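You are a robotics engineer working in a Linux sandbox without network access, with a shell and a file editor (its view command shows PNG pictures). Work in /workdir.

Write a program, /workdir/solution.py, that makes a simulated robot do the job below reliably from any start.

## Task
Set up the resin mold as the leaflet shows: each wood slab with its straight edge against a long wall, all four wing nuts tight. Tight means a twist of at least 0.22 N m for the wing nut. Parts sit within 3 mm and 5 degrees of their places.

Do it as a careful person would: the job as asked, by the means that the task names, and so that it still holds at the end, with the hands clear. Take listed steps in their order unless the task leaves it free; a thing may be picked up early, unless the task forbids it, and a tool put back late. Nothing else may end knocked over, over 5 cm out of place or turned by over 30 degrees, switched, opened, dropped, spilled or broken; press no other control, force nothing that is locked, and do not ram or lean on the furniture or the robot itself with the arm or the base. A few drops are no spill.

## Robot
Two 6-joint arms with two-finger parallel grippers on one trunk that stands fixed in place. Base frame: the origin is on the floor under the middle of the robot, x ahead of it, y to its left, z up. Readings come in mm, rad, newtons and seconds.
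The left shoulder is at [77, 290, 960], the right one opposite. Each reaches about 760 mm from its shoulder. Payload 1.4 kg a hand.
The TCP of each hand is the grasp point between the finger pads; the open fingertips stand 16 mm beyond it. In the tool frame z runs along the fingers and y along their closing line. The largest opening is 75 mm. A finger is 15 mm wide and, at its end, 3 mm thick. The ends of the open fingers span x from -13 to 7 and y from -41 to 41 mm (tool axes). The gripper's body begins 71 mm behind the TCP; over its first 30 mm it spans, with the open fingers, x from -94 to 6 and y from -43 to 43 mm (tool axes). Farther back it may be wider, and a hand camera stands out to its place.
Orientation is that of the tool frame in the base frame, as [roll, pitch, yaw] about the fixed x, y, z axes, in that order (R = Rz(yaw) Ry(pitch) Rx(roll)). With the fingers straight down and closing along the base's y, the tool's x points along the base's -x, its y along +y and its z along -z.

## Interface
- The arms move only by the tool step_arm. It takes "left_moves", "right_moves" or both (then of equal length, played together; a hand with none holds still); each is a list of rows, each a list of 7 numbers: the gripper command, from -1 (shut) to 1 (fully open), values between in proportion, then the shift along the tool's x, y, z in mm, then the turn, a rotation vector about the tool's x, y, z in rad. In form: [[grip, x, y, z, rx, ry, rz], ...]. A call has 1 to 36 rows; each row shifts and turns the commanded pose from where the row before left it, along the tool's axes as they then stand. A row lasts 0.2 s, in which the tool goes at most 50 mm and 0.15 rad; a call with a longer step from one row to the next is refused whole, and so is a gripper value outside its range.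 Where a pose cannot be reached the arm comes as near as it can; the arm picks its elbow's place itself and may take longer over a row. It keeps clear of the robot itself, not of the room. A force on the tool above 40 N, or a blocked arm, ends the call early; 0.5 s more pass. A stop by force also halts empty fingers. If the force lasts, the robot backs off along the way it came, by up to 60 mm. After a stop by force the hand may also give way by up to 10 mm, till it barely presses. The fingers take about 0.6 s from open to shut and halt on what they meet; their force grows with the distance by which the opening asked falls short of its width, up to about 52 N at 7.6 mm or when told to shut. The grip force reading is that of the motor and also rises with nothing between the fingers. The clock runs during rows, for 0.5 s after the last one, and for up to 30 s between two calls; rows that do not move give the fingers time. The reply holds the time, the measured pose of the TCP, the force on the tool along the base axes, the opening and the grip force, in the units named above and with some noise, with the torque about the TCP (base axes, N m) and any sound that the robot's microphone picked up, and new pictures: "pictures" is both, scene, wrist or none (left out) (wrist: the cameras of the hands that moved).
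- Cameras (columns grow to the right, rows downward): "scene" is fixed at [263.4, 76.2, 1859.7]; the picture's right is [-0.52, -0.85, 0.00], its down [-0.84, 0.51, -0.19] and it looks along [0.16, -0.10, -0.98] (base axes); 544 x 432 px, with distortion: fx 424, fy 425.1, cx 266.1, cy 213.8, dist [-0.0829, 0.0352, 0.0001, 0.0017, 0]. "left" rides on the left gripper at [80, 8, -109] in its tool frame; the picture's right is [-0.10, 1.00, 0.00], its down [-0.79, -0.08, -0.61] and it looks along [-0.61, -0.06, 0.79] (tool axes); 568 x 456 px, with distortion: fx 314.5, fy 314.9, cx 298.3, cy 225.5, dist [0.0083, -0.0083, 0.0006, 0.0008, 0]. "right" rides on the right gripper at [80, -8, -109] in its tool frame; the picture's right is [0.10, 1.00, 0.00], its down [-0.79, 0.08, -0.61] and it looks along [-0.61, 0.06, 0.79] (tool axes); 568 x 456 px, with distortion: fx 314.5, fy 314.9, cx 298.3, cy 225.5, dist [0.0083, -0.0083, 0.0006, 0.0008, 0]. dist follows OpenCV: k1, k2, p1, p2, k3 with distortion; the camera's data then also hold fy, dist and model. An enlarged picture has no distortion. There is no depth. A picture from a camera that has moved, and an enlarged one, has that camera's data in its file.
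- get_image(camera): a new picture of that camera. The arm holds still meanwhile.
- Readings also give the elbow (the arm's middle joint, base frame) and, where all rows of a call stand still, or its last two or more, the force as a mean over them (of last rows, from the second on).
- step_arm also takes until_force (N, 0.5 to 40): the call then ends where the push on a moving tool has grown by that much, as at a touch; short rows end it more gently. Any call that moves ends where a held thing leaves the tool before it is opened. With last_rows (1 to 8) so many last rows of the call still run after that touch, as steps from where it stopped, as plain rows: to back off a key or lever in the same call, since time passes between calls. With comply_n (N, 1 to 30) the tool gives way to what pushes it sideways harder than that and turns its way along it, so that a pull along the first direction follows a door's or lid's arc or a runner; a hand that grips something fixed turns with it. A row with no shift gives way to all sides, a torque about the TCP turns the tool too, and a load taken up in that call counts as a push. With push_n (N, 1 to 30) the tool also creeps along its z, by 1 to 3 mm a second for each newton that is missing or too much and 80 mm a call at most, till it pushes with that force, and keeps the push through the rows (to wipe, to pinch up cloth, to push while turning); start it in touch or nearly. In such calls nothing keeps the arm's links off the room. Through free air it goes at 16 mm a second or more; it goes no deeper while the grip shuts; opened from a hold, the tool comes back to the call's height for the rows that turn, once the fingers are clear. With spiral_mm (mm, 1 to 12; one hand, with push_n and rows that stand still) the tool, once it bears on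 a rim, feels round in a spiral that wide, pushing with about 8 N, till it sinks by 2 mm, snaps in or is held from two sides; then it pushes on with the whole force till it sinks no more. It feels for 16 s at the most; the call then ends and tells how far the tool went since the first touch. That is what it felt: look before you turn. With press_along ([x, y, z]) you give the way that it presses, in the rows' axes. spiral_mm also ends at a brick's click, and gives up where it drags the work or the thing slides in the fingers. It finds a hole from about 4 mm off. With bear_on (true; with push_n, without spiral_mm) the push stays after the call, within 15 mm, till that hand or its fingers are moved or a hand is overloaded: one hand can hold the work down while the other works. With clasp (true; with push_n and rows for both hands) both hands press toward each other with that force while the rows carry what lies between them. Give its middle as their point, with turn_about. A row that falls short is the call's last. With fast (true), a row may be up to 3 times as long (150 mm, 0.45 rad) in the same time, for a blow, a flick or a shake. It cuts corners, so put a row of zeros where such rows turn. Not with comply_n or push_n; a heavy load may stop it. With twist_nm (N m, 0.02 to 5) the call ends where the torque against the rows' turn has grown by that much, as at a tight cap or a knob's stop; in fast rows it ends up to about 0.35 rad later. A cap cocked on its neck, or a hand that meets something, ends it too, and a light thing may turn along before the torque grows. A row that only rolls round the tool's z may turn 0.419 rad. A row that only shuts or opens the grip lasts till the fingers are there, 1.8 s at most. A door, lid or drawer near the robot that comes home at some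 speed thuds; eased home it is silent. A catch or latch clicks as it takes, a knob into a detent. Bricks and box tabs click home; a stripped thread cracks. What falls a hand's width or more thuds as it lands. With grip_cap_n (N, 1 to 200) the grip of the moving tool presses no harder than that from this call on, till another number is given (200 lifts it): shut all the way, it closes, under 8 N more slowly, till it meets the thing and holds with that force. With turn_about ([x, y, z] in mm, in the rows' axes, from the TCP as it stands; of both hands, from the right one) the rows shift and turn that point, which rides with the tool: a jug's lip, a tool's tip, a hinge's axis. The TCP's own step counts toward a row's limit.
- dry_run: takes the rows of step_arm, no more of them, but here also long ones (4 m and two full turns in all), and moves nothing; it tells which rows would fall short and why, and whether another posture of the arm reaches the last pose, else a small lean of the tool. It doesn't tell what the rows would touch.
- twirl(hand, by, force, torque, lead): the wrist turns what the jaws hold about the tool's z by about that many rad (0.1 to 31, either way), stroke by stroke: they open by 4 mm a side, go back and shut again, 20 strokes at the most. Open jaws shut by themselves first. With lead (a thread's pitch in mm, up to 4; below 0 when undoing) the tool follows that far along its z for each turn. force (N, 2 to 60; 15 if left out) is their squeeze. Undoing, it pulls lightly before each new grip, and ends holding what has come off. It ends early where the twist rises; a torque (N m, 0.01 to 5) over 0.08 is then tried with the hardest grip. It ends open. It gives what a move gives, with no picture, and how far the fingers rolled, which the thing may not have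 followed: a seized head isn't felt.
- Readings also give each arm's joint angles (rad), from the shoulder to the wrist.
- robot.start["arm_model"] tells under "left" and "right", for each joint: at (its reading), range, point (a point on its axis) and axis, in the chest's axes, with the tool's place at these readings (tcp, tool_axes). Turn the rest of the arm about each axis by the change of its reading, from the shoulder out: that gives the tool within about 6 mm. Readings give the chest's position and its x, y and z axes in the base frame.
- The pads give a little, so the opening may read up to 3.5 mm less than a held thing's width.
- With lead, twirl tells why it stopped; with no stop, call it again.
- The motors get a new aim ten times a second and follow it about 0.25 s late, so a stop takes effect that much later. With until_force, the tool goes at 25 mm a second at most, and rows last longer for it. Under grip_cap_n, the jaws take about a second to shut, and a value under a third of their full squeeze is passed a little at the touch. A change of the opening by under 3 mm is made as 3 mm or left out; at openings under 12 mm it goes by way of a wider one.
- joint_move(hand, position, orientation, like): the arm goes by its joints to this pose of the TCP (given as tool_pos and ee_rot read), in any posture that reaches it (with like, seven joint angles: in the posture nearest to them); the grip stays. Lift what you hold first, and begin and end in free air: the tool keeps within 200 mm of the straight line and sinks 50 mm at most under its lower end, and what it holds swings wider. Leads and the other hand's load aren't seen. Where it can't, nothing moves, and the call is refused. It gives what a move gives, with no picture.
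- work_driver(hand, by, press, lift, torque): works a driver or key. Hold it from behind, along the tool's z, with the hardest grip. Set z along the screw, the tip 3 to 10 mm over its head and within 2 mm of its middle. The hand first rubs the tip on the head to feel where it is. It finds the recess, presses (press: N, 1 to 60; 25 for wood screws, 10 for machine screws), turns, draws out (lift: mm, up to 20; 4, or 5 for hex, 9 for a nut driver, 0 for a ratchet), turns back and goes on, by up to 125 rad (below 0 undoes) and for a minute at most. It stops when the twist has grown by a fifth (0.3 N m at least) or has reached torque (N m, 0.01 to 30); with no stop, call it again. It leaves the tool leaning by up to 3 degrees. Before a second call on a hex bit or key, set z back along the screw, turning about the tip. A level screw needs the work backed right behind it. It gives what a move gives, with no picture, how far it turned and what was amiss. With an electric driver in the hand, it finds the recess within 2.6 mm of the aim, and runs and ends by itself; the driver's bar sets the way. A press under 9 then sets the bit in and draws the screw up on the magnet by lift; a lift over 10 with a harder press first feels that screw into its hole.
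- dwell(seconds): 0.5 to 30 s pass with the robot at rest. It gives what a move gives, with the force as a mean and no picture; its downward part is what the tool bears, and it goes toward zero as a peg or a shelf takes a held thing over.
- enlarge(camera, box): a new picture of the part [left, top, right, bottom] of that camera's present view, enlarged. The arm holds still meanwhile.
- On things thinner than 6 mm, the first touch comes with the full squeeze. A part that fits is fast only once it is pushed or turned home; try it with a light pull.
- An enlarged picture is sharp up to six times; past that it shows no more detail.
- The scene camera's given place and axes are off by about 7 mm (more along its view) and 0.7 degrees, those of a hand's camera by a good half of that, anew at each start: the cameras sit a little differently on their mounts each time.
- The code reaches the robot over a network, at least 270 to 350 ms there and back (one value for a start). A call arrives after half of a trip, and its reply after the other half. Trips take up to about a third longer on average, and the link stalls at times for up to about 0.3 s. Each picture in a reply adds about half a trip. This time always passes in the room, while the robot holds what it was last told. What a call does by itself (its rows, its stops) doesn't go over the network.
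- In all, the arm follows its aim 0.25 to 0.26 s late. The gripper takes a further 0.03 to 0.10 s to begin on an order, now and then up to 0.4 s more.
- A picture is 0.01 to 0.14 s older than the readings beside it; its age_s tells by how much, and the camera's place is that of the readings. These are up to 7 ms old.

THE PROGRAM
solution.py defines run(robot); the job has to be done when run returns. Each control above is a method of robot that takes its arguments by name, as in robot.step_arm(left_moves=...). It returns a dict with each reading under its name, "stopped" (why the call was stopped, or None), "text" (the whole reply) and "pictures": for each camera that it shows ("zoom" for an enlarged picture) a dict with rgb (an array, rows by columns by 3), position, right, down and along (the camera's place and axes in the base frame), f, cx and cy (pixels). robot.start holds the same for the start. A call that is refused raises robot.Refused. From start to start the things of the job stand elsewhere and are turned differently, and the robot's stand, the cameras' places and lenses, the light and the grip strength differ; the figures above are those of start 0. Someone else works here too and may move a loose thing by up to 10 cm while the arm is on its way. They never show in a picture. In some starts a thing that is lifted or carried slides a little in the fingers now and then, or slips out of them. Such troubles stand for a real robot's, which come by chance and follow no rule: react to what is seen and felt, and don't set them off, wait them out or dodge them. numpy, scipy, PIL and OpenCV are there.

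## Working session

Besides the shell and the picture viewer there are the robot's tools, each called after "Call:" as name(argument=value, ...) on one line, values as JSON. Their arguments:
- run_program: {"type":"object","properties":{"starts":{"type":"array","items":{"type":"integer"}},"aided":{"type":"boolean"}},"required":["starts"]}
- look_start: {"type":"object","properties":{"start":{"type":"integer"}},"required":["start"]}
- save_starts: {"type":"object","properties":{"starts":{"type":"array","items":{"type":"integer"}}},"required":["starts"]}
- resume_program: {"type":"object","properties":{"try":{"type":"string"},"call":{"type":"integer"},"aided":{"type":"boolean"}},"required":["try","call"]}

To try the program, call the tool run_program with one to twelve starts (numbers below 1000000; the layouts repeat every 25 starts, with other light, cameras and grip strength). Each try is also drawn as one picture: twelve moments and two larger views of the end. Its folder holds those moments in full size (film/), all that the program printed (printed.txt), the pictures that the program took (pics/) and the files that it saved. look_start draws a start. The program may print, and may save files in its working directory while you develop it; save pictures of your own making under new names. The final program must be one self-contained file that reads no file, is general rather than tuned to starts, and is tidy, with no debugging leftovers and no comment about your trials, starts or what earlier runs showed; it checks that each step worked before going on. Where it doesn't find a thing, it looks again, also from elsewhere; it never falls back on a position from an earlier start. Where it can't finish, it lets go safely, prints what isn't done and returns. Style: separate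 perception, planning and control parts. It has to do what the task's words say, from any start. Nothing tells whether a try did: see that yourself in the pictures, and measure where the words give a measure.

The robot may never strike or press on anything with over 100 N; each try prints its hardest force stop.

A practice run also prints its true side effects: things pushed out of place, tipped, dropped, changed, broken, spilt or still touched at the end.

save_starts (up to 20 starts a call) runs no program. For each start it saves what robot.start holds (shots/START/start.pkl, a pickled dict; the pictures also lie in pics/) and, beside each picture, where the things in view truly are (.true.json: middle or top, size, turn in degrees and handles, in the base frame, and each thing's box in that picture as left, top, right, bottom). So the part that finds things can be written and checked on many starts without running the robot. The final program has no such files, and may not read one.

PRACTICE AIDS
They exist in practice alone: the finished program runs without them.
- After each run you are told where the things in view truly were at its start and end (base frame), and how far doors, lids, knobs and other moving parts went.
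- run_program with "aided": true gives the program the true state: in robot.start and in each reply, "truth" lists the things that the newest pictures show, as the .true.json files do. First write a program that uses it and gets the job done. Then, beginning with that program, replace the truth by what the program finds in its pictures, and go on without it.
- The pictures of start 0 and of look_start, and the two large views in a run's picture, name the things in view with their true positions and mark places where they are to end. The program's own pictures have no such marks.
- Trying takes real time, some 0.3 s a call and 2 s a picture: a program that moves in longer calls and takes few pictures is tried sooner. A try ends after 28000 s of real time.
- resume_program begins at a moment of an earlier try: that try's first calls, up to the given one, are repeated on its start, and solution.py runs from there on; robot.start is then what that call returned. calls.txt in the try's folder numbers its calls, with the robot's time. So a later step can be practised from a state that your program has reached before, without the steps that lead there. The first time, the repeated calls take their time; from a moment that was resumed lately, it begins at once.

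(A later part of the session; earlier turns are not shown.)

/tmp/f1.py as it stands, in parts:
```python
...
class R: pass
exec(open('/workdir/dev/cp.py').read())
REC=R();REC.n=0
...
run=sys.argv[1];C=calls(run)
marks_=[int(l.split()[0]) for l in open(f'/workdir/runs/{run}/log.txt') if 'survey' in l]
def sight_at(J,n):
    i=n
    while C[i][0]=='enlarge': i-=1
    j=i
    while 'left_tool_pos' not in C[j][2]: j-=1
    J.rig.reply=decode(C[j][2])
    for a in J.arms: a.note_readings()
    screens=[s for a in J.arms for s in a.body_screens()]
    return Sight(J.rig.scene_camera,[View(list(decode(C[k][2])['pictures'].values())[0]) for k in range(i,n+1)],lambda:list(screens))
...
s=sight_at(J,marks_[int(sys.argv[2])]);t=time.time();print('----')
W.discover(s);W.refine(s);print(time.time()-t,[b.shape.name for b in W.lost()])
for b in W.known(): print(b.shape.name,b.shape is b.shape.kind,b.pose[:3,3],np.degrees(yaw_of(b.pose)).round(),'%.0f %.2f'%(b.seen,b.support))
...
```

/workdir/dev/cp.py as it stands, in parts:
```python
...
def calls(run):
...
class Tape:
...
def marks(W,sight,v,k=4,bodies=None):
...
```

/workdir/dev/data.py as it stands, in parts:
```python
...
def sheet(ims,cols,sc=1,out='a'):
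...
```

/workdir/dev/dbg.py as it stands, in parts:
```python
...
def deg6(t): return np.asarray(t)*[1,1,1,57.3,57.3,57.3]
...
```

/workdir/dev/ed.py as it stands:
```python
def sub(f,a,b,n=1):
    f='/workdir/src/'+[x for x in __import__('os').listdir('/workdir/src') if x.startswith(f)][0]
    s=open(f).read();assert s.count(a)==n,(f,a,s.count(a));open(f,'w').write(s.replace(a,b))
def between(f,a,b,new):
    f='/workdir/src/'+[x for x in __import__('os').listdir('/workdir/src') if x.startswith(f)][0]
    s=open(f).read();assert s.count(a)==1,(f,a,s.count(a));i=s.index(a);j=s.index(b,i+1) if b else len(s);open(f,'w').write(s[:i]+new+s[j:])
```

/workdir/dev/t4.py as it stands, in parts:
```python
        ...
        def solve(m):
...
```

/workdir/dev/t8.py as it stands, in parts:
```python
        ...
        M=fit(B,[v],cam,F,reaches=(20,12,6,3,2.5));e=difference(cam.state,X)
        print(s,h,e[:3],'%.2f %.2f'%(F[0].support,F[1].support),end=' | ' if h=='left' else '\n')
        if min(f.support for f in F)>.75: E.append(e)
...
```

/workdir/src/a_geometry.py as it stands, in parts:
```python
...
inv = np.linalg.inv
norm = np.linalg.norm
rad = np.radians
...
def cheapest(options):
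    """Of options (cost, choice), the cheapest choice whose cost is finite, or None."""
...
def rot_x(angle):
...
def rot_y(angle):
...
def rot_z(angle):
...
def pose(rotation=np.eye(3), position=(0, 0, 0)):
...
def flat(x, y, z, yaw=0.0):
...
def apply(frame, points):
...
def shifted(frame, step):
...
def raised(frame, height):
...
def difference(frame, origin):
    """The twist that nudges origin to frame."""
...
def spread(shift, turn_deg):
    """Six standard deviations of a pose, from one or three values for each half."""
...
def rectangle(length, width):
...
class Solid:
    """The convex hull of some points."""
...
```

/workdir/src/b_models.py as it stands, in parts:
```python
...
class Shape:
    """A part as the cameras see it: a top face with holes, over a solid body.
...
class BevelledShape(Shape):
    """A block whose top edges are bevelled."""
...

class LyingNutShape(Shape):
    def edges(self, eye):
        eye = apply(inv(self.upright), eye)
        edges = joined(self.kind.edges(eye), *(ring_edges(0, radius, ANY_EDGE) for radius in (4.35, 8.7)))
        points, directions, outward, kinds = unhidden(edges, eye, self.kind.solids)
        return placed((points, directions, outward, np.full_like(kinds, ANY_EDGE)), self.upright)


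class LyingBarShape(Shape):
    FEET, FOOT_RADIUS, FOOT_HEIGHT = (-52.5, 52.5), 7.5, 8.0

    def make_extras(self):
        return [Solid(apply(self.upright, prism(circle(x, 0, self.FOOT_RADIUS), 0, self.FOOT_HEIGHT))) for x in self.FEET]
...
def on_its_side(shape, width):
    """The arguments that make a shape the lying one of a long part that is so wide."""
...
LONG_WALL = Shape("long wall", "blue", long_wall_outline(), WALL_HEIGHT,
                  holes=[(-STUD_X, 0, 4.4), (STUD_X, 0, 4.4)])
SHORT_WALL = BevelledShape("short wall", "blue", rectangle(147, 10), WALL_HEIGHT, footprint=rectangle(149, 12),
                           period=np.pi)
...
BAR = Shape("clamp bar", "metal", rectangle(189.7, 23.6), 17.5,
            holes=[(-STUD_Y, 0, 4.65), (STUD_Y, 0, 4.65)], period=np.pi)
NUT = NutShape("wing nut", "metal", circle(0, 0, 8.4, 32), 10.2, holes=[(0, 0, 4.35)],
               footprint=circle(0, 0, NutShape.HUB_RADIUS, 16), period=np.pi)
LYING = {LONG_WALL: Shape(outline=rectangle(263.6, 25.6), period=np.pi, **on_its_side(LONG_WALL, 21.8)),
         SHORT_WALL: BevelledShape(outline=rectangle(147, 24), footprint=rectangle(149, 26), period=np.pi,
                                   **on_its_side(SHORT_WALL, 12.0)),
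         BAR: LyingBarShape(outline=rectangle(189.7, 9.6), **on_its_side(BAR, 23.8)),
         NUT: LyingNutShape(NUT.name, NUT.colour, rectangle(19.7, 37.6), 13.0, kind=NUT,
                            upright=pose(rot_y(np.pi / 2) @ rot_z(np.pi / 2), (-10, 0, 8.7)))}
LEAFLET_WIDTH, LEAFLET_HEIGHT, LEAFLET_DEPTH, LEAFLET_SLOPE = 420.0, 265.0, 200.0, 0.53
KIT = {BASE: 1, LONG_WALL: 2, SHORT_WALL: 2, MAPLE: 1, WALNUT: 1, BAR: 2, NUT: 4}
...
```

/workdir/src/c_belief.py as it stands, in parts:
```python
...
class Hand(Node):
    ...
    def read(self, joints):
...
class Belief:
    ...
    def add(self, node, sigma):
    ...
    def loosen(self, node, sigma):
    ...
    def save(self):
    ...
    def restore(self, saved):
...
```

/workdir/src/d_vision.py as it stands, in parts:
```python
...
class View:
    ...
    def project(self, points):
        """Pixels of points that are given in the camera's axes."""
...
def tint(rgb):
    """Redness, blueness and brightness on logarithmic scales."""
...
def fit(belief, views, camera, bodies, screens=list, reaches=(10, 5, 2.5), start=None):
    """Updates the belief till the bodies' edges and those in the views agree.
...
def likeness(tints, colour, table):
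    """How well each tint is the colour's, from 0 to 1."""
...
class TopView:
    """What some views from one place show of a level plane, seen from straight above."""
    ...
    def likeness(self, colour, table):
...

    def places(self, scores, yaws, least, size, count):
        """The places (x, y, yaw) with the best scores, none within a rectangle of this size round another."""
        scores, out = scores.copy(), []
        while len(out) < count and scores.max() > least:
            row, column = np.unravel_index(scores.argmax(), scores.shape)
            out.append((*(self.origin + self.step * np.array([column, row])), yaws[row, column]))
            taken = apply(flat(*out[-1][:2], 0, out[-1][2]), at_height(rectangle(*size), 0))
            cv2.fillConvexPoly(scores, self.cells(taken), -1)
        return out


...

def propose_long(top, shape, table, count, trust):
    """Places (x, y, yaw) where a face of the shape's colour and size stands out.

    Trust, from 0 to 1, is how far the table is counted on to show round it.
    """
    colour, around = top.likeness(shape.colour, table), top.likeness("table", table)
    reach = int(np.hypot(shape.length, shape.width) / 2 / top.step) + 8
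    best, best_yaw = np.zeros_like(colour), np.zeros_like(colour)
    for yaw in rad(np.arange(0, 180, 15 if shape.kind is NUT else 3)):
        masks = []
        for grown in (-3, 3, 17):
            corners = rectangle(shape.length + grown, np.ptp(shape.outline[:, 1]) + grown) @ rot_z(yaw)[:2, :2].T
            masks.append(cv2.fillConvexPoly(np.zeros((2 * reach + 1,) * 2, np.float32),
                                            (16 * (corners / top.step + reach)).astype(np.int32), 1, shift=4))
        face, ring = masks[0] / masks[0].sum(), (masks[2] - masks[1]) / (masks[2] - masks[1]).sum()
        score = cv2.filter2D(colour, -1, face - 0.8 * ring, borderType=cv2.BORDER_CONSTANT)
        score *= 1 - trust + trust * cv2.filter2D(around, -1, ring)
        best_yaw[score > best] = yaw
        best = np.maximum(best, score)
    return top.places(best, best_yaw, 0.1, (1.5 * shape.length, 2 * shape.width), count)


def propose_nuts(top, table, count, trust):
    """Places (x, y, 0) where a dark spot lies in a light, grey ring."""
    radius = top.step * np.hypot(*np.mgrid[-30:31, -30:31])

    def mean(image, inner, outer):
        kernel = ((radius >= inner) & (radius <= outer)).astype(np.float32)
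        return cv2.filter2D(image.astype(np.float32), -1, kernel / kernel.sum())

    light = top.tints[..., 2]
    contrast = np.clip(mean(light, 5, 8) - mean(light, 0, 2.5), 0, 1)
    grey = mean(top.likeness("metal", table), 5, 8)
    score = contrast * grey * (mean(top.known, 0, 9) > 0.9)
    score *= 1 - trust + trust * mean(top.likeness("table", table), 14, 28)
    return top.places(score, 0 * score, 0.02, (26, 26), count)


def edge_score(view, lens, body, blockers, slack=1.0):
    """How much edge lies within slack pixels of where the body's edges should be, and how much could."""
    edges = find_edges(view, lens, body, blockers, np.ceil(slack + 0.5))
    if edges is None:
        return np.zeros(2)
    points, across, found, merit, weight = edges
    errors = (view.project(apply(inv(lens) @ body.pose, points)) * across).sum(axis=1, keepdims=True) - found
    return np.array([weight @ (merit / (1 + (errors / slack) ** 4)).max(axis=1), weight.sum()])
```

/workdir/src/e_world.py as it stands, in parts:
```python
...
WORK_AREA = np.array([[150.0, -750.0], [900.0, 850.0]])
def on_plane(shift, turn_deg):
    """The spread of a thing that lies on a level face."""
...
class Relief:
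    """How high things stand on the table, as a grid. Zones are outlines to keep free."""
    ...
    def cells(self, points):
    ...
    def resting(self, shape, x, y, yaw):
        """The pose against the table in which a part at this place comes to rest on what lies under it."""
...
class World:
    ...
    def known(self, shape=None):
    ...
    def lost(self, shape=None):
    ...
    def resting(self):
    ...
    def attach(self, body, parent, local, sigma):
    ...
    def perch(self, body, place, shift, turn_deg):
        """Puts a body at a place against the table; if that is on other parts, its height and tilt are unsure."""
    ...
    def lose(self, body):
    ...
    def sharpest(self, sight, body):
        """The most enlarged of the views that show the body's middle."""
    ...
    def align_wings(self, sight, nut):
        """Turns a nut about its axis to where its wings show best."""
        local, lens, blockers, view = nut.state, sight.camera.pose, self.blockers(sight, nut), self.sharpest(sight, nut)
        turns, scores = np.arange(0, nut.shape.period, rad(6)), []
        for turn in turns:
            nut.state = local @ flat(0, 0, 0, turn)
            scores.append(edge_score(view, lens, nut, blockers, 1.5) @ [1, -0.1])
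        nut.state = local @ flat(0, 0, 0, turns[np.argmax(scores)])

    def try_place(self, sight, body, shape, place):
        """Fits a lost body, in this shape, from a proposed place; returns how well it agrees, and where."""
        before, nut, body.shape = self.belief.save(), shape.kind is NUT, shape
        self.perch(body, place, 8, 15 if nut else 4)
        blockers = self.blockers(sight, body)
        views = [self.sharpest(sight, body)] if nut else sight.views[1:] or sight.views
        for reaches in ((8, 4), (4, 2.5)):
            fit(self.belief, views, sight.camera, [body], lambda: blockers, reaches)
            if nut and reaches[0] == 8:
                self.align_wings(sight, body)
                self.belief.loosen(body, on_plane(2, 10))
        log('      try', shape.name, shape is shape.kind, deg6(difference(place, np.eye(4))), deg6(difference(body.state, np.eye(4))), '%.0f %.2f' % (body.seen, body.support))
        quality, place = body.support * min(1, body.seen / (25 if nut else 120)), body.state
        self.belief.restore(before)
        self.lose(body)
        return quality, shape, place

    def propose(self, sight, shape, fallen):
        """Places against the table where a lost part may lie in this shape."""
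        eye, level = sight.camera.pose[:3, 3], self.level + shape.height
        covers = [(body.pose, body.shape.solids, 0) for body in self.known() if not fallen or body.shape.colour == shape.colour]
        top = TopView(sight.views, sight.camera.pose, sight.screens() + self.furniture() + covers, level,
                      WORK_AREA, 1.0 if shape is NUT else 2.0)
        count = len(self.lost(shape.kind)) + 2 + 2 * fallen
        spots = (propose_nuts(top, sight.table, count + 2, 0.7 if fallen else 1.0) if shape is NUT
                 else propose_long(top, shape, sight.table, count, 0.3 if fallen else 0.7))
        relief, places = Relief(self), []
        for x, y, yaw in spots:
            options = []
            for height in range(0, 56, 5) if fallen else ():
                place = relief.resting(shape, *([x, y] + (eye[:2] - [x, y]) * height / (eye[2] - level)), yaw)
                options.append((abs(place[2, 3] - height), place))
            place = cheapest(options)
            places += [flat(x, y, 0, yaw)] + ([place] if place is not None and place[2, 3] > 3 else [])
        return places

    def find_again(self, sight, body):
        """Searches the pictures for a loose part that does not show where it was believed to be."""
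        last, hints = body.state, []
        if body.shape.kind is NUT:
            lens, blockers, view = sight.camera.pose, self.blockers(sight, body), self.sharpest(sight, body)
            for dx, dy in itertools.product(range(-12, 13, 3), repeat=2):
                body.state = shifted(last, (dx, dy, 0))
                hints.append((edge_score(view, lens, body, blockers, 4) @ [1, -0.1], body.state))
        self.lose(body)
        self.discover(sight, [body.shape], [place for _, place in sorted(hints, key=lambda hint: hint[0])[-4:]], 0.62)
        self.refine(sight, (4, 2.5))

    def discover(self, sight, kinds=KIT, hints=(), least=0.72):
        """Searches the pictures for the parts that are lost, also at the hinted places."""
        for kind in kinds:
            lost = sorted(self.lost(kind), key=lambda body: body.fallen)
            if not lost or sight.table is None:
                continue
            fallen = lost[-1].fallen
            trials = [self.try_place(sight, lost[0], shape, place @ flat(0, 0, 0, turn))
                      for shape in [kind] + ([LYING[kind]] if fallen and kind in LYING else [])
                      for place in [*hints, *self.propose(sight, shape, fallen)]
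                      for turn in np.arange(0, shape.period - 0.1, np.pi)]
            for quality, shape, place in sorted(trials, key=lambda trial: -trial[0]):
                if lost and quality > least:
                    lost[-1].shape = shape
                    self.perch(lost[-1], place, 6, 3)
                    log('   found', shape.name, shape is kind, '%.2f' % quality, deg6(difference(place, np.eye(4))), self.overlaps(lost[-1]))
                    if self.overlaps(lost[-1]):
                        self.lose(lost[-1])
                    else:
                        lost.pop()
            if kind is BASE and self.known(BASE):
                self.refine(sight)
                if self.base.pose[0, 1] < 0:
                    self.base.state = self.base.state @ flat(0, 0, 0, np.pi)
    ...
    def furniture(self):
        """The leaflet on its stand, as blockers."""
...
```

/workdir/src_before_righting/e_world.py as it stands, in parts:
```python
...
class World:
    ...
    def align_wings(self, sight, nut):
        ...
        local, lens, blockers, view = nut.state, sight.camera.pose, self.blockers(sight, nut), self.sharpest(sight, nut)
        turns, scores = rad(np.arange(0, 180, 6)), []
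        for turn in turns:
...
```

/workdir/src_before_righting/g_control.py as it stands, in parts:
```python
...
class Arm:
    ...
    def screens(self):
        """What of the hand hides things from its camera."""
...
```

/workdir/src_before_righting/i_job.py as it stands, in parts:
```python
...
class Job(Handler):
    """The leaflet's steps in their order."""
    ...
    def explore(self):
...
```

```bash
cd /workdir && cat > /tmp/e6.py <<'EOF'
exec(open('/workdir/dev/ed.py').read())
between('e_','    def propose(self','    def find_again','''    def propose(self, sight, shape, perched):
        """Places against the table where a lost part may lie in this shape: on the table itself, or on other parts."""
        eye, level = sight.camera.pose[:3, 3], self.level + shape.height
        covers = [(body.pose, body.shape.solids, 0) for body in self.known()
                  if not perched or body.shape.colour == shape.colour]
        top = TopView(sight.views, sight.camera.pose, sight.screens() + self.furniture() + covers, level,
                      WORK_AREA, 1.0 if shape is NUT else 2.0)
        top.keep_within(self.outline)
        count = len(self.lost(shape.kind)) + 2 + 2 * (shape.kind is NUT) + 2 * perched
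        spots = (propose_nuts if shape is NUT else propose_long)(top, shape, sight.table, count, perched)
        if not perched:
            return [flat(x, y, 0, yaw) for x, y, yaw in spots]
        relief, places = Relief(self), []
        for x, y, yaw in spots:
            rests = {height: relief.resting(shape, *([x, y] + (eye[:2] - [x, y]) * height / (eye[2] - level)), yaw)
                     for height in range(0, 56, 5)}
            places.append(cheapest((abs(place[2, 3] - height), place) for height, place in rests.items()))
        return [place for place in places if place[2, 3] > 3]

''')
sub('e_','''            fallen = lost[-1].fallen
            trials = [self.try_place(sight, lost[0], shape, place @ flat(0, 0, 0, turn))
                      for shape in [kind] + ([LYING[kind]] if fallen and kind in LYING else [])
                      for place in [*hints, *self.propose(sight, shape, fallen)]
                      for turn in np.arange(0, shape.period - 0.1, np.pi)]
''','''            trials, fallen = [], lost[-1].fallen
            for shape in [kind, LYING[kind]] if fallen and kind in LYING else [kind]:
                places = [*hints, *self.propose(sight, shape, False), *(self.propose(sight, shape, True) if fallen else [])]
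                turns = [0] if kind is NUT else np.arange(0, shape.period - 0.1, np.pi)
                trials += [self.try_place(sight, lost[0], shape, place @ flat(0, 0, 0, turn)) for place in places for turn in turns]
''')
sub('d_','''    def places(self''','''    def keep_within(self, outline):
        mask = cv2.fillConvexPoly(np.zeros(self.known.shape, np.uint8), self.cells(outline), 1)
        self.known &= cv2.dilate(mask, np.ones((round(40 / self.step),) * 2, np.uint8)) > 0

    def places(self''')
sub('d_','''def propose_long(top, shape, table, count, trust):
    """Places (x, y, yaw) where a face of the shape's colour and size stands out.

    Trust, from 0 to 1, is how far the table is counted on to show round it.
    """
    colour, around = top.likeness(shape.colour, table), top.likeness("table", table)
''','''def propose_long(top, shape, table, count, perched):
    """Places (x, y, yaw) where a face of the shape's colour and size stands out; unless perched, from the table."""
    colour, around = top.likeness(shape.colour, table), top.likeness("table", table)
    if shape.kind is NUT:
        colour *= 1 - top.likeness("white", table)
''')
sub('d_','''        score *= 1 - trust + trust * cv2.filter2D(around, -1, ring)
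''','''        if not perched:
            score *= 0.3 + 0.7 * cv2.filter2D(around, -1, ring)
''')
sub('d_','def propose_nuts(top, table, count, trust):','def propose_nuts(top, shape, table, count, perched):')
sub('d_','''mean(top.likeness("metal", table), 5, 8)''','''mean(top.likeness(shape.colour, table), 5, 8)''')
sub('d_','''    score *= 1 - trust + trust * mean(top.likeness("table", table), 14, 28)
''','''    if not perched:
        score *= mean(top.likeness("table", table), 14, 28)
''')
sub('d_',"return top.places(best, best_yaw, 0.1,","return top.places(best, best_yaw, 0.05 if shape.kind is NUT else 0.1,")
EOF
python /tmp/e6.py; cat >> /tmp/f1.py <<'EOF'
ims=[]
for b in W.known():
    if b.shape is not b.shape.kind:
        v=W.sharpest(s,b);p=v.project(apply(inv(s.camera.pose),b.pose[:3,3]));k=2 if b.shape.kind is not NUT else 10
        im=marks(W,s,v,k,[b]);ims.append(cv2.getRectSubPix(im,(500,500),tuple(map(float,p*k))))
if ims: sheet(ims,4,.8,'b')
EOF
sed -i 's/^W.discover(s);/W.discover(s,least=.6);/' /tmp/f1.py
python /tmp/f1.py 024_start13 -1 | sed -n '/----/,$p' | grep -E "try (wing).*False \[|found|^[0-9a-z]" | sed 's/  */ /g'
```

```text
 found long wall False 1.00 [483.1 580.8 0. -0. -0. 172.3] False
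 found long wall True 1.00 [430.6 371. 0. -0. -0. 0.6] False
 found short wall False 0.96 [346.3 68.5 -0. -0. -0. 86.3] False
 found short wall False 0.75 [356.3 181.6 0. -0. -0. 120.3] False
 found maple slab True 1.00 [542.9 -97.2 0. -0. -0. 4.4] False
 found walnut slab True 0.96 [525.7 -11.1 0. -0. -0. -0.3] False
 found clamp bar False 0.98 [404.5 560.4 -0. 0. 0. -1.6] False
 found clamp bar True 0.91 [464.8 609.8 -0. 0. 0. 171.5] False
 try wing nut False [ 380. -194. 0. 0. 0. 15.] [ 380.6 -193.9 -0. -0. -0. 10.5] 81 0.70
 try wing nut False [ 272. -118. 0. 0. 0. 0.] [ 274.6 -118.3 -0. -0. -0. -136.4] 88 0.42
 try wing nut False [ 478. -222. 0. 0. 0. 15.] [ 478.7 -222.9 -0. -0. 0. 13.2] 80 0.69
 try wing nut False [268. 556. 0. 0. 0. 0.] [269.4 555.5 0. 0. -0. 124.5] 95 0.27
 try wing nut False [ 328. -352. 0. 0. 0. 90.] [ 325.4 -351.5 -0. 0. -0. -114. ] 80 0.32
 try wing nut False [268. 678. 0. 0. 0. 0.] [268.2 677.1 0. 0. -0. 122.6] 94 0.29
 try wing nut False [ 848. -352. 0. 0. 0. 90.] [ 849.7 -349.3 -0. -0. 0. -100.5] 29 0.54
 try wing nut False [ 570. -252. 0. 0. 0. 135.] [ 569.9 -253.2 -0. 0. 0. -29.9] 78 0.65
 found wing nut True 0.99 [ 570.1 -253.3 0. -0. 0. 62.5] False
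 found wing nut True 0.96 [ 477.3 -221.1 0. -0. -0. 87.5] False
 found wing nut False 0.70 [ 380.6 -193.9 -0. -0. -0. 10.5] False
 found wing nut False 0.69 [ 478.7 -222.9 -0. -0. 0. 13.2] True
 found wing nut False 0.65 [ 569.9 -253.2 -0. 0. 0. -29.9] True
 found wing nut True 0.64 [ 280.5 -296.9 0. 0. 0. 90.1] False
44.91226053237915 []
mold base True [517.4 203.2 739.4] -90.0 452 1.00
long wall True [430.3 371.5 739.4] 1.0 287 1.00
long wall False [482.7 581.3 739.4] 172.0 248 1.00
short wall False [366.5 163.8 739.4] 120.0 205 0.99
short wall False [345.7 68.9 739.4] 86.0 207 1.00
maple slab True [542.7 -96.6 739.4] 4.0 198 1.00
walnut slab True [525.5 -10.6 739.4] -0.0 199 0.97
clamp bar True [464.5 610.2 739.4] 172.0 135 1.00
clamp bar False [404.1 560.9 739.4] -2.0 208 1.00
wing nut True [ 280.3 -297.4 739.4] 90.0 85 0.76
wing nut False [ 380.3 -192.7 739.4] 10.0 113 0.84
wing nut True [ 477. -220.5 739.4] 88.0 86 0.89
wing nut True [ 569.7 -252.8 739.4] 63.0 87 0.95
```

View /workdir/view/b.png

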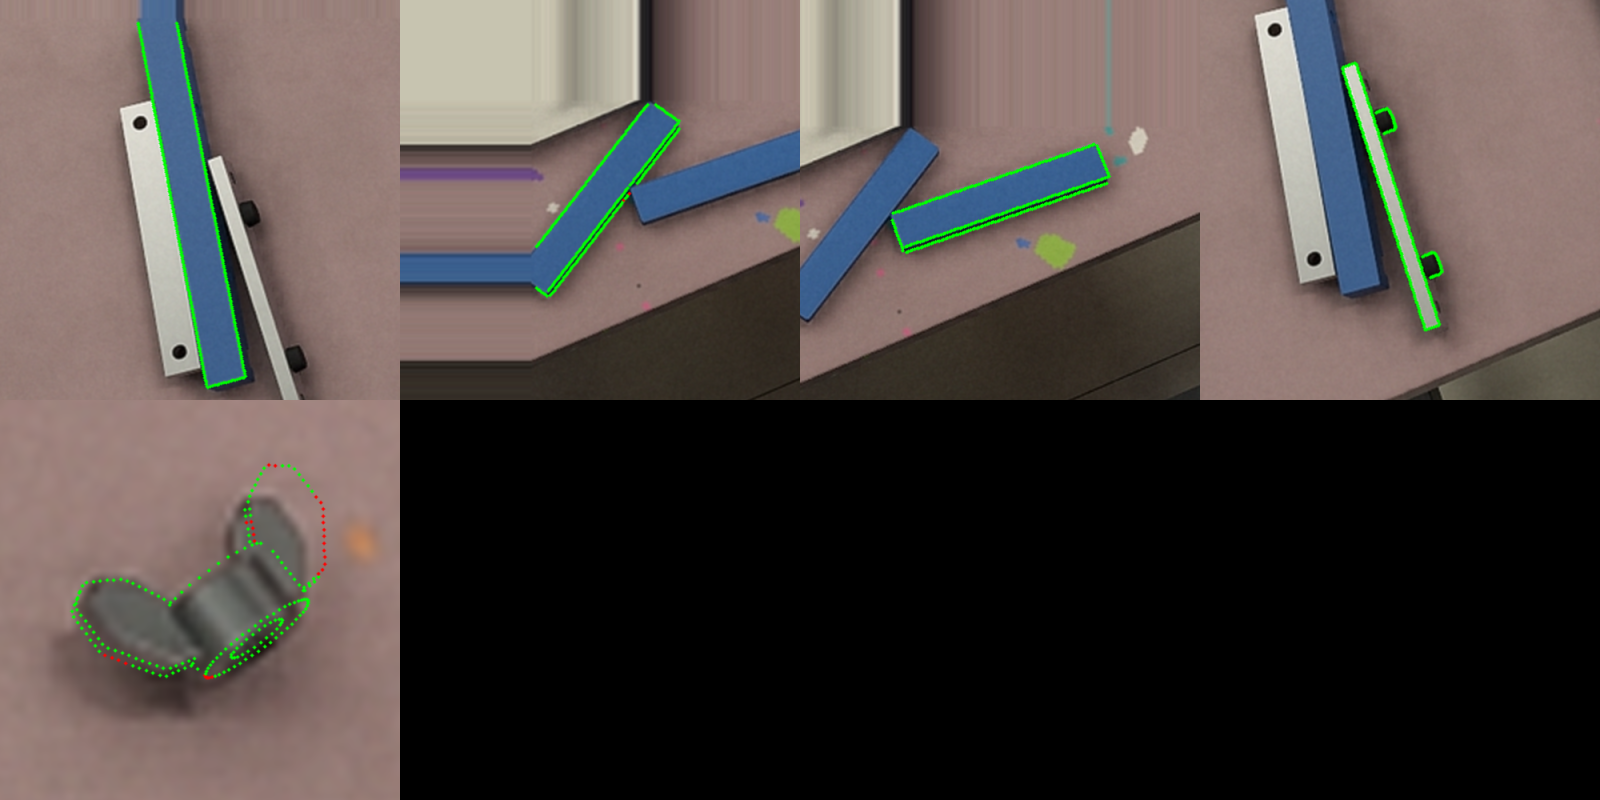

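```bash
cd /workdir && cat > /tmp/f2.py <<'EOF'
class R: pass
exec(open('/workdir/dev/cp.py').read())
REC=R();REC.n=0
def log(*a): pass
def log_look(*a): pass
src=open('/tmp/f1.py').read();exec(src[src.index('def sight_at'):src.index('J=Job')])
ims=[]
for run,k,xy in (('024_start13',-1,(380,-193)),('024_start5',-4,(392,-207)),('024_start0',-1,(725,-277)),('024_start13',-1,(554,-330))):
    C=calls(run);marks_=[int(l.split()[0]) for l in open(f'/workdir/runs/{run}/log.txt') if 'survey' in l]
    J=Job(Tape(run,0));J.explore();W=J.world
    for b in W.bodies[1:]: W.lose(b)
    s=sight_at(J,marks_[k]);b=W.lost(NUT)[0];out=[];before=W.belief.save()
    for roll in (-25,25):
      for yaw in range(0,360,20):
        W.belief.restore(before);b.shape=LYING[NUT]
        W.attach(b,W.table,flat(*xy,8.7,rad(yaw))@pose(rot_x(rad(roll)))@flat(0,0,-8.7),spread([5,5,.5],[10,10,15]))
        v=W.sharpest(s,b);fit(W.belief,[v],s.camera,[b],list,(6,4,2.5,1.5,1.5))
        sc=edge_score(v,s.camera.pose,b,[],1.)
        out.append((sc[0]/max(sc[1],30),b.support,b.state))
    out.sort(key=lambda o:-o[0])
    for o in out[:3]: print(run,'%.2f %.2f'%o[:2],Rotation.from_matrix(o[2][:3,:3]).as_euler('xyz',degrees=True),apply(o[2],[0,0,8.7]))
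    b.state=out[0][2];p=v.project(apply(inv(s.camera.pose),b.pose[:3,3]+[0,0,9]));ims.append(cv2.getRectSubPix(marks(W,s,v,8,[b]),(400,400),tuple(map(float,p*8))))
sheet(ims,4,1,'b')
EOF
python /tmp/f2.py
```

```text
024_start13 0.32 0.92 [21.7  1.3 11.9] [ 379.2 -191.4    8.9]
024_start13 0.31 0.92 [21.1  0.3 10.2] [ 379.3 -191.4    8.9]
024_start13 0.20 0.68 [24.8  2.5 36. ] [ 380.5 -194.     8.7]
024_start5 0.28 0.88 [24.7 -0.1 61. ] [ 393.4 -206.2    8.7]
024_start5 0.25 0.78 [-26.2   1.8  61.2] [ 391.1 -205.     8.6]
024_start5 0.25 0.84 [-25.6   0.9  53.1] [ 390.9 -205.3    8.7]
024_start0 0.25 0.80 [21.9  0.7 55.9] [ 724.2 -274.2    8.9]
024_start0 0.24 0.79 [-23.6  -0.8  50.8] [ 727.4 -276.3    8.8]
024_start0 0.22 0.70 [22.2  2.9 74.6] [ 725.3 -275.3    8.9]
024_start13 0.19 0.72 [ 25.3  -0.7 104. ] [ 554.2 -328.7    8.7]
024_start13 0.19 0.71 [31.2  0.  -1.9] [ 555.1 -329.7    8.3]
024_start13 0.19 0.75 [-23.9   1.3 121.9] [ 554.3 -328.9    8.8]
```

View /workdir/view/b.png

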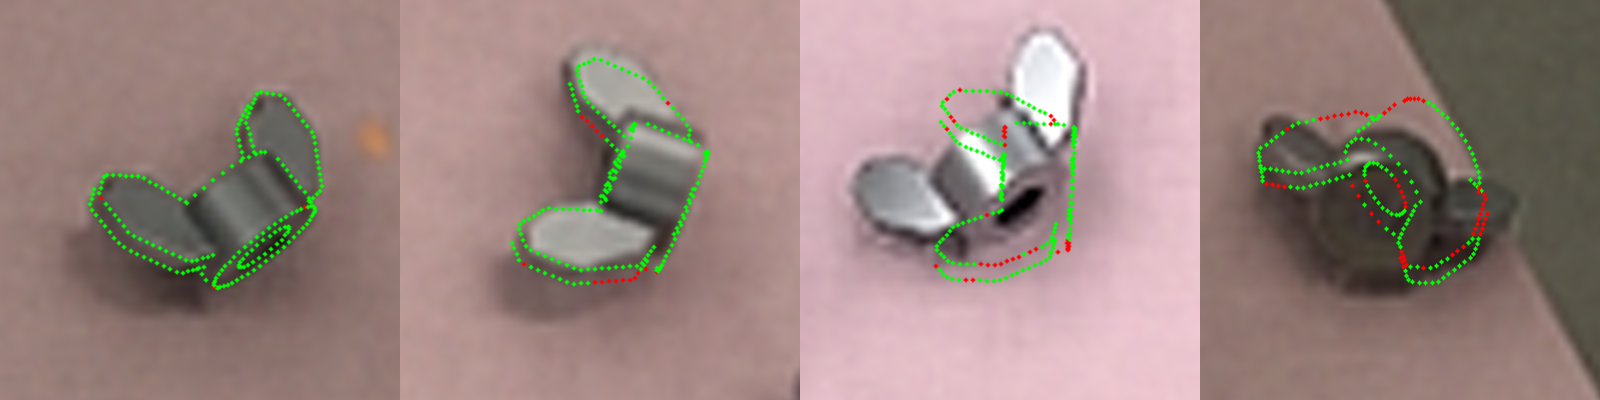

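```bash
cd /workdir && cat > /tmp/e7.py <<'EOF'
exec(open('/workdir/dev/ed.py').read())
sub('b_','''class LyingNutShape(Shape):
''','''class LyingNutShape(Shape):
    """A nut on its side, its top toward x: rolled about its axis, which dips."""

    def __init__(self, roll, dip):
        upright = pose(rot_y(np.pi / 2 + dip) @ rot_z(np.pi / 2 + roll)) @ flat(0, 0, -10)
        lowest = min(apply(upright, solid.corners)[:, 2].min() for solid in NUT.solids)
        super().__init__(NUT.name, NUT.colour, rectangle(19.7, 36), 3.0, kind=NUT, upright=raised(upright, -lowest))

    def make_extras(self):
        return [Solid(apply(self.upright, solid.corners)) for solid in self.kind.solids]

''')
between('b_','LYING = {','LEAFLET_WIDTH, LEAFLET_HEIGHT','''LYING = {LONG_WALL: [Shape(outline=rectangle(263.6, 25.6), period=np.pi, **on_its_side(LONG_WALL, 21.8))],
         SHORT_WALL: [BevelledShape(outline=rectangle(147, 24), footprint=rectangle(149, 26), period=np.pi,
                                    **on_its_side(SHORT_WALL, 12.0))],
         BAR: [LyingBarShape(outline=rectangle(189.7, 9.6), **on_its_side(BAR, 23.8))],
         NUT: [LyingNutShape(rad(roll), rad(dip)) for roll, dip in ((22, 0), (-22, 0), (0, 38))]}
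''')
sub('b_','''    if_placeholder''','',0)
sub('d_','''def edge_score(''','''def match_silhouette(view, lens, table, solids, frames):
    """Which of the frames, shifted on the table, makes the solids best fill a patch that is not table; and how well."""
    middle = frames[0][:3, 3]
    centre, *steps = view.project(apply(inv(lens), middle + np.eye(3, k=-1)))
    steps = np.transpose(steps - centre)
    half = int(32 * norm(steps, 2))
    patch = 1 - likeness(tint(cv2.getRectSubPix(view.rgb, (2 * half + 1,) * 2, tuple(centre))), "table", table)
    options = []
    for frame in frames:
        mask = np.zeros_like(patch)
        for solid in solids:
            pixels = view.project(apply(inv(lens) @ frame, solid.corners)) - centre + half
            cv2.fillConvexPoly(mask, cv2.convexHull((16 * pixels).astype(np.int32)), 1, shift=4)
        rim = cv2.dilate(mask, np.ones((half // 12 * 2 + 1,) * 2)) - mask
        scores = cv2.filter2D(patch, -1, mask / mask.sum() - rim / rim.sum())[half // 2:-half // 2, half // 2:-half // 2]
        shift = np.linalg.solve(steps, np.add(cv2.minMaxLoc(scores)[3], half // 2 - half))
        options.append((-scores.max(), (shifted(frame, [*shift, 0]), float(scores.max()))))
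    return cheapest(options)


def edge_score(''')
between('e_','    def try_place','    def propose','''    def try_place(self, sight, body, shape, place):
        """Fits a lost body, in this shape, from a proposed place; returns how well it agrees, and where."""
        before, nut, body.shape = self.belief.save(), shape.kind is NUT, shape
        self.perch(body, place, 8, 15 if nut else 4)
        blockers, lens, fill = self.blockers(sight, body), sight.camera.pose, 1.0
        views = [self.sharpest(sight, body)] if nut else sight.views[1:] or sight.views
        if shape in LYING[NUT]:
            frames = [body.pose @ flat(0, 0, 0, turn) for turn in rad(np.arange(0, 360, 12))]
            frame, fill = match_silhouette(views[0], lens, sight.table, shape.extras, frames)
            self.perch(body, inv(self.table.pose) @ frame, 1, 5)
        for reaches in ((8, 4), (4, 2.5))[shape in LYING[NUT]:]:
            fit(self.belief, views, sight.camera, [body], lambda: blockers, reaches)
            if nut and reaches[0] == 8:
                self.align_wings(sight, body)
                self.belief.loosen(body, on_plane(2, 10))
        log('      try', shape.name, shape is shape.kind, deg6(difference(place, np.eye(4))), deg6(difference(body.state, np.eye(4))), '%.0f %.2f %.2f' % (body.seen, body.support, fill))
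        quality, place = body.support * min(1, body.seen / (25 if nut else 120), 0.4 + fill), body.state
        self.belief.restore(before)
        self.lose(body)
        return quality, shape, place

''')
sub('e_',"for shape in [kind, LYING[kind]] if fallen and kind in LYING else [kind]:","for shape in [kind] + LYING.get(kind, []) * fallen:")
sub('e_',"turns, scores = np.arange(0, nut.shape.period, rad(6)), []","turns, scores = rad(np.arange(0, 180, 6)), []")
sub('e_',"eye, level = sight.camera.pose[:3, 3], self.level + shape.height","eye, level = sight.camera.pose[:3, 3], self.level + max(shape.height, 10)")
EOF
python /tmp/e7.py; for r in "024_start13 -1" "024_start5 -4" "024_start0 -1" "024_start3 -1"; do python /tmp/f1.py $r | sed -n '/----/,$p' | grep -E "try (wing).*False \[.* 0.[5-9]. 0.[3-9].$|found|^[0-9]" | sed 's/  */ /g'; cp view/b.png /tmp/b_${r%% *}.png; done; python dev/mon.py a 1 0.6 /tmp/b_024*.png
```

```text
 found long wall False 1.00 [483.1 580.8 0. -0. -0. 172.3] False
 found long wall True 1.00 [430.6 371. 0. -0. -0. 0.6] False
 found short wall False 0.96 [346.3 68.5 -0. -0. -0. 86.3] False
 found short wall False 0.75 [356.3 181.6 0. -0. -0. 120.3] False
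 found maple slab True 1.00 [542.9 -97.2 0. -0. -0. 4.4] False
 found walnut slab True 0.96 [525.7 -11.1 0. -0. -0. -0.3] False
 found clamp bar False 0.98 [404.5 560.4 -0. 0. 0. -1.6] False
 found clamp bar True 0.91 [464.8 609.8 -0. 0. 0. 171.5] False
 try wing nut False [ 378. -192. 0. 0. 0. 0.] [ 379.4 -191.4 -0. -0. 0. 11.3] 77 0.92 0.62
 try wing nut False [ 478. -224. 0. 0. 0. 0.] [ 480.7 -217.8 0. -0. 0. 1.5] 76 0.57 0.41
 found long wall True 1.00 [522. 378.2 0. 0. 0. -6.1] False
 found long wall False 0.99 [508.1 411.1 0. -0. -0. 175.9] False
 found short wall True 1.00 [416.4 144.9 0. -0. -0. 99.4] False
 found short wall False 0.71 [441.4 298.1 -0. -0. -0. 91.8] False
 found maple slab True 1.00 [ 554.9 -189.6 0. -0. -0. -3.3] False
 found walnut slab True 1.00 [505.6 -55. -0. 0. 0. 171.2] False
 found clamp bar True 1.00 [523.5 589.7 -0. 0. 0. 126.8] False
 found clamp bar False 1.00 [493.8 537.7 -0. 0. -0. 138.1] False
 found long wall True 1.00 [701.6 285.3 -0. -0. 0. 1.5] False
 found long wall True 1.00 [555.9 198.7 -0. -0. -0. 1.5] False
 found short wall False 1.00 [ 445. -176.1 -0. -0. -0. 82.1] False
 found short wall True 0.80 [421.6 136.9 -0. -0. -0. 101.4] False
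 found maple slab True 1.00 [ 505.7 -310.4 0. -0. -0. -1.4] False
 found walnut slab True 1.00 [ 580.6 -192.8 -0. 0. 0. -4.7] False
 found clamp bar True 1.00 [466.1 349.7 -0. 0. 0. 172.6] False
 found clamp bar True 1.00 [569.5 427.4 -0. 0. 0. 167. ] False
 try wing nut False [ 438. -436. 0. 0. 0. 135.] [ 433.1 -436.7 -0. -0. 0. 122.9] 78 0.70 0.41
 try wing nut False [ 730. -272. 0. 0. 0. 0.] [ 729.7 -270.3 0. 0. 0. -0.9] 72 0.81 0.50
 try wing nut False [ 384. -450. 0. 0. 0. 90.] [ 382.7 -454.7 0. -0. 0. -77.5] 77 0.70 0.41
 try wing nut False [ 438. -436. 0. 0. 0. 135.] [ 437.9 -431.6 0. 0. -0. 134.9] 77 0.59 0.42
 try wing nut False [ 730. -272. 0. 0. 0. 0.] [ 730.3 -273.7 -0. 0. 0. 0.1] 76 0.88 0.65
 try wing nut False [ 384. -450. 0. 0. 0. 90.] [ 378.4 -454.5 -0. 0. 0. -112.8] 76 0.75 0.40
 try wing nut False [ 438. -436. 0. 0. 0. 135.] [ 429.3 -445.7 0. 0. 0. -80. ] 69 0.68 0.42
 try wing nut False [ 730. -272. 0. 0. 0. 0.] [ 732.4 -274.9 -0. -0. -0. 11.3] 72 0.77 0.53
 try wing nut False [ 384. -450. 0. 0. 0. 90.] [ 381.1 -452.2 -0. 0. -0. -91. ] 70 0.78 0.47
 found wing nut True 0.98 [ 446.3 -426.7 -0. -0. -0. 68.7] False
 found wing nut True 0.97 [ 381.7 -451. -0. -0. 0. -5.6] False
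 found wing nut True 0.94 [ 429.1 -445.1 -0. 0. -0. 78.3] False
 found wing nut False 0.88 [ 730.3 -273.7 -0. 0. 0. 0.1] False
40.02744936943054 []
 found long wall True 1.00 [516. 314.6 0. 0. -0. 0.7] False
 found long wall False 0.98 [589.3 381.1 0. 0. -0. 7.5] False
 found short wall True 0.98 [420.1 167.4 -0. -0. -0. 67.4] False
 found short wall False 0.76 [ 432.6 -118.2 -0. -0. -0. 141.4] False
 found maple slab True 0.96 [ 482.4 -180.4 0. -0. -0. 2.5] False
 found walnut slab True 0.84 [ 576.4 -106.7 0. -0. -0. 0.8] False
 found clamp bar True 1.00 [564.9 569.5 -0. -0. 0. 20.3] False
 found clamp bar True 1.00 [500.7 408.6 0. 0. -0. 11.6] False/workdir/src/d_vision.py:338: RuntimeWarning: invalid value encountered in divide
  scores = cv2.filter2D(patch, -1, mask / mask.sum() - rim / rim.sum())[half // 2:-half // 2, half // 2:-half // 2]
Traceback (most recent call last):
  File "/tmp/f1.py", line 22, in <module>
    W.discover(s,least=.6);W.refine(s);print(time.time()-t,[b.shape.name for b in W.lost()])
    ~~~~~~~~~~^^^^^^^^^^^^
  File "/workdir/src/e_world.py", line 251, in discover
    trials += [self.try_place(sight, lost[0], shape, place @ flat(0, 0, 0, turn)) for place in places for turn in turns]
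               ~~~~~~~~~~~~~~^^^^^^^^^^^^^^^^^^^^^^^^^^^^^^^^^^^^^^^^^^^^^^^^^^^^
  File "/workdir/src/e_world.py", line 197, in try_place
    frame, fill = match_silhouette(views[0], lens, sight.table, shape.extras, frames)
    ^^^^^^^^^^^
TypeError: cannot unpack non-iterable NoneType object
/workdir/src/d_vision.py:338: RuntimeWarning: invalid value encountered in divide
  scores = cv2.filter2D(patch, -1, mask / mask.sum() - rim / rim.sum())[half // 2:-half // 2, half // 2:-half // 2]
Traceback (most recent call last):
  File "/tmp/f1.py", line 22, in <module>
    W.discover(s,least=.6);W.refine(s);print(time.time()-t,[b.shape.name for b in W.lost()])
    ~~~~~~~~~~^^^^^^^^^^^^
  File "/workdir/src/e_world.py", line 251, in discover
    trials += [self.try_place(sight, lost[0], shape, place @ flat(0, 0, 0, turn)) for place in places for turn in turns]
               ~~~~~~~~~~~~~~^^^^^^^^^^^^^^^^^^^^^^^^^^^^^^^^^^^^^^^^^^^^^^^^^^^^
  File "/workdir/src/e_world.py", line 197, in try_place
    frame, fill = match_silhouette(views[0], lens, sight.table, shape.extras, frames)
    ^^^^^^^^^^^
TypeError: cannot unpack non-iterable NoneType object
/workdir/src/d_vision.py:338: RuntimeWarning: invalid value encountered in divide
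  scores = cv2.filter2D(patch, -1, mask / mask.sum() - rim / rim.sum())[half // 2:-half // 2, half // 2:-half // 2]
Traceback (most recent call last):
  File "/tmp/f1.py", line 22, in <module>
    W.discover(s,least=.6);W.refine(s);print(time.time()-t,[b.shape.name for b in W.lost()])
    ~~~~~~~~~~^^^^^^^^^^^^
  File "/workdir/src/e_world.py", line 251, in discover
    trials += [self.try_place(sight, lost[0], shape, place @ flat(0, 0, 0, turn)) for place in places for turn in turns]
               ~~~~~~~~~~~~~~^^^^^^^^^^^^^^^^^^^^^^^^^^^^^^^^^^^^^^^^^^^^^^^^^^^^
  File "/workdir/src/e_world.py", line 197, in try_place
    frame, fill = match_silhouette(views[0], lens, sight.table, shape.extras, frames)
    ^^^^^^^^^^^
TypeError: cannot unpack non-iterable NoneType object
```

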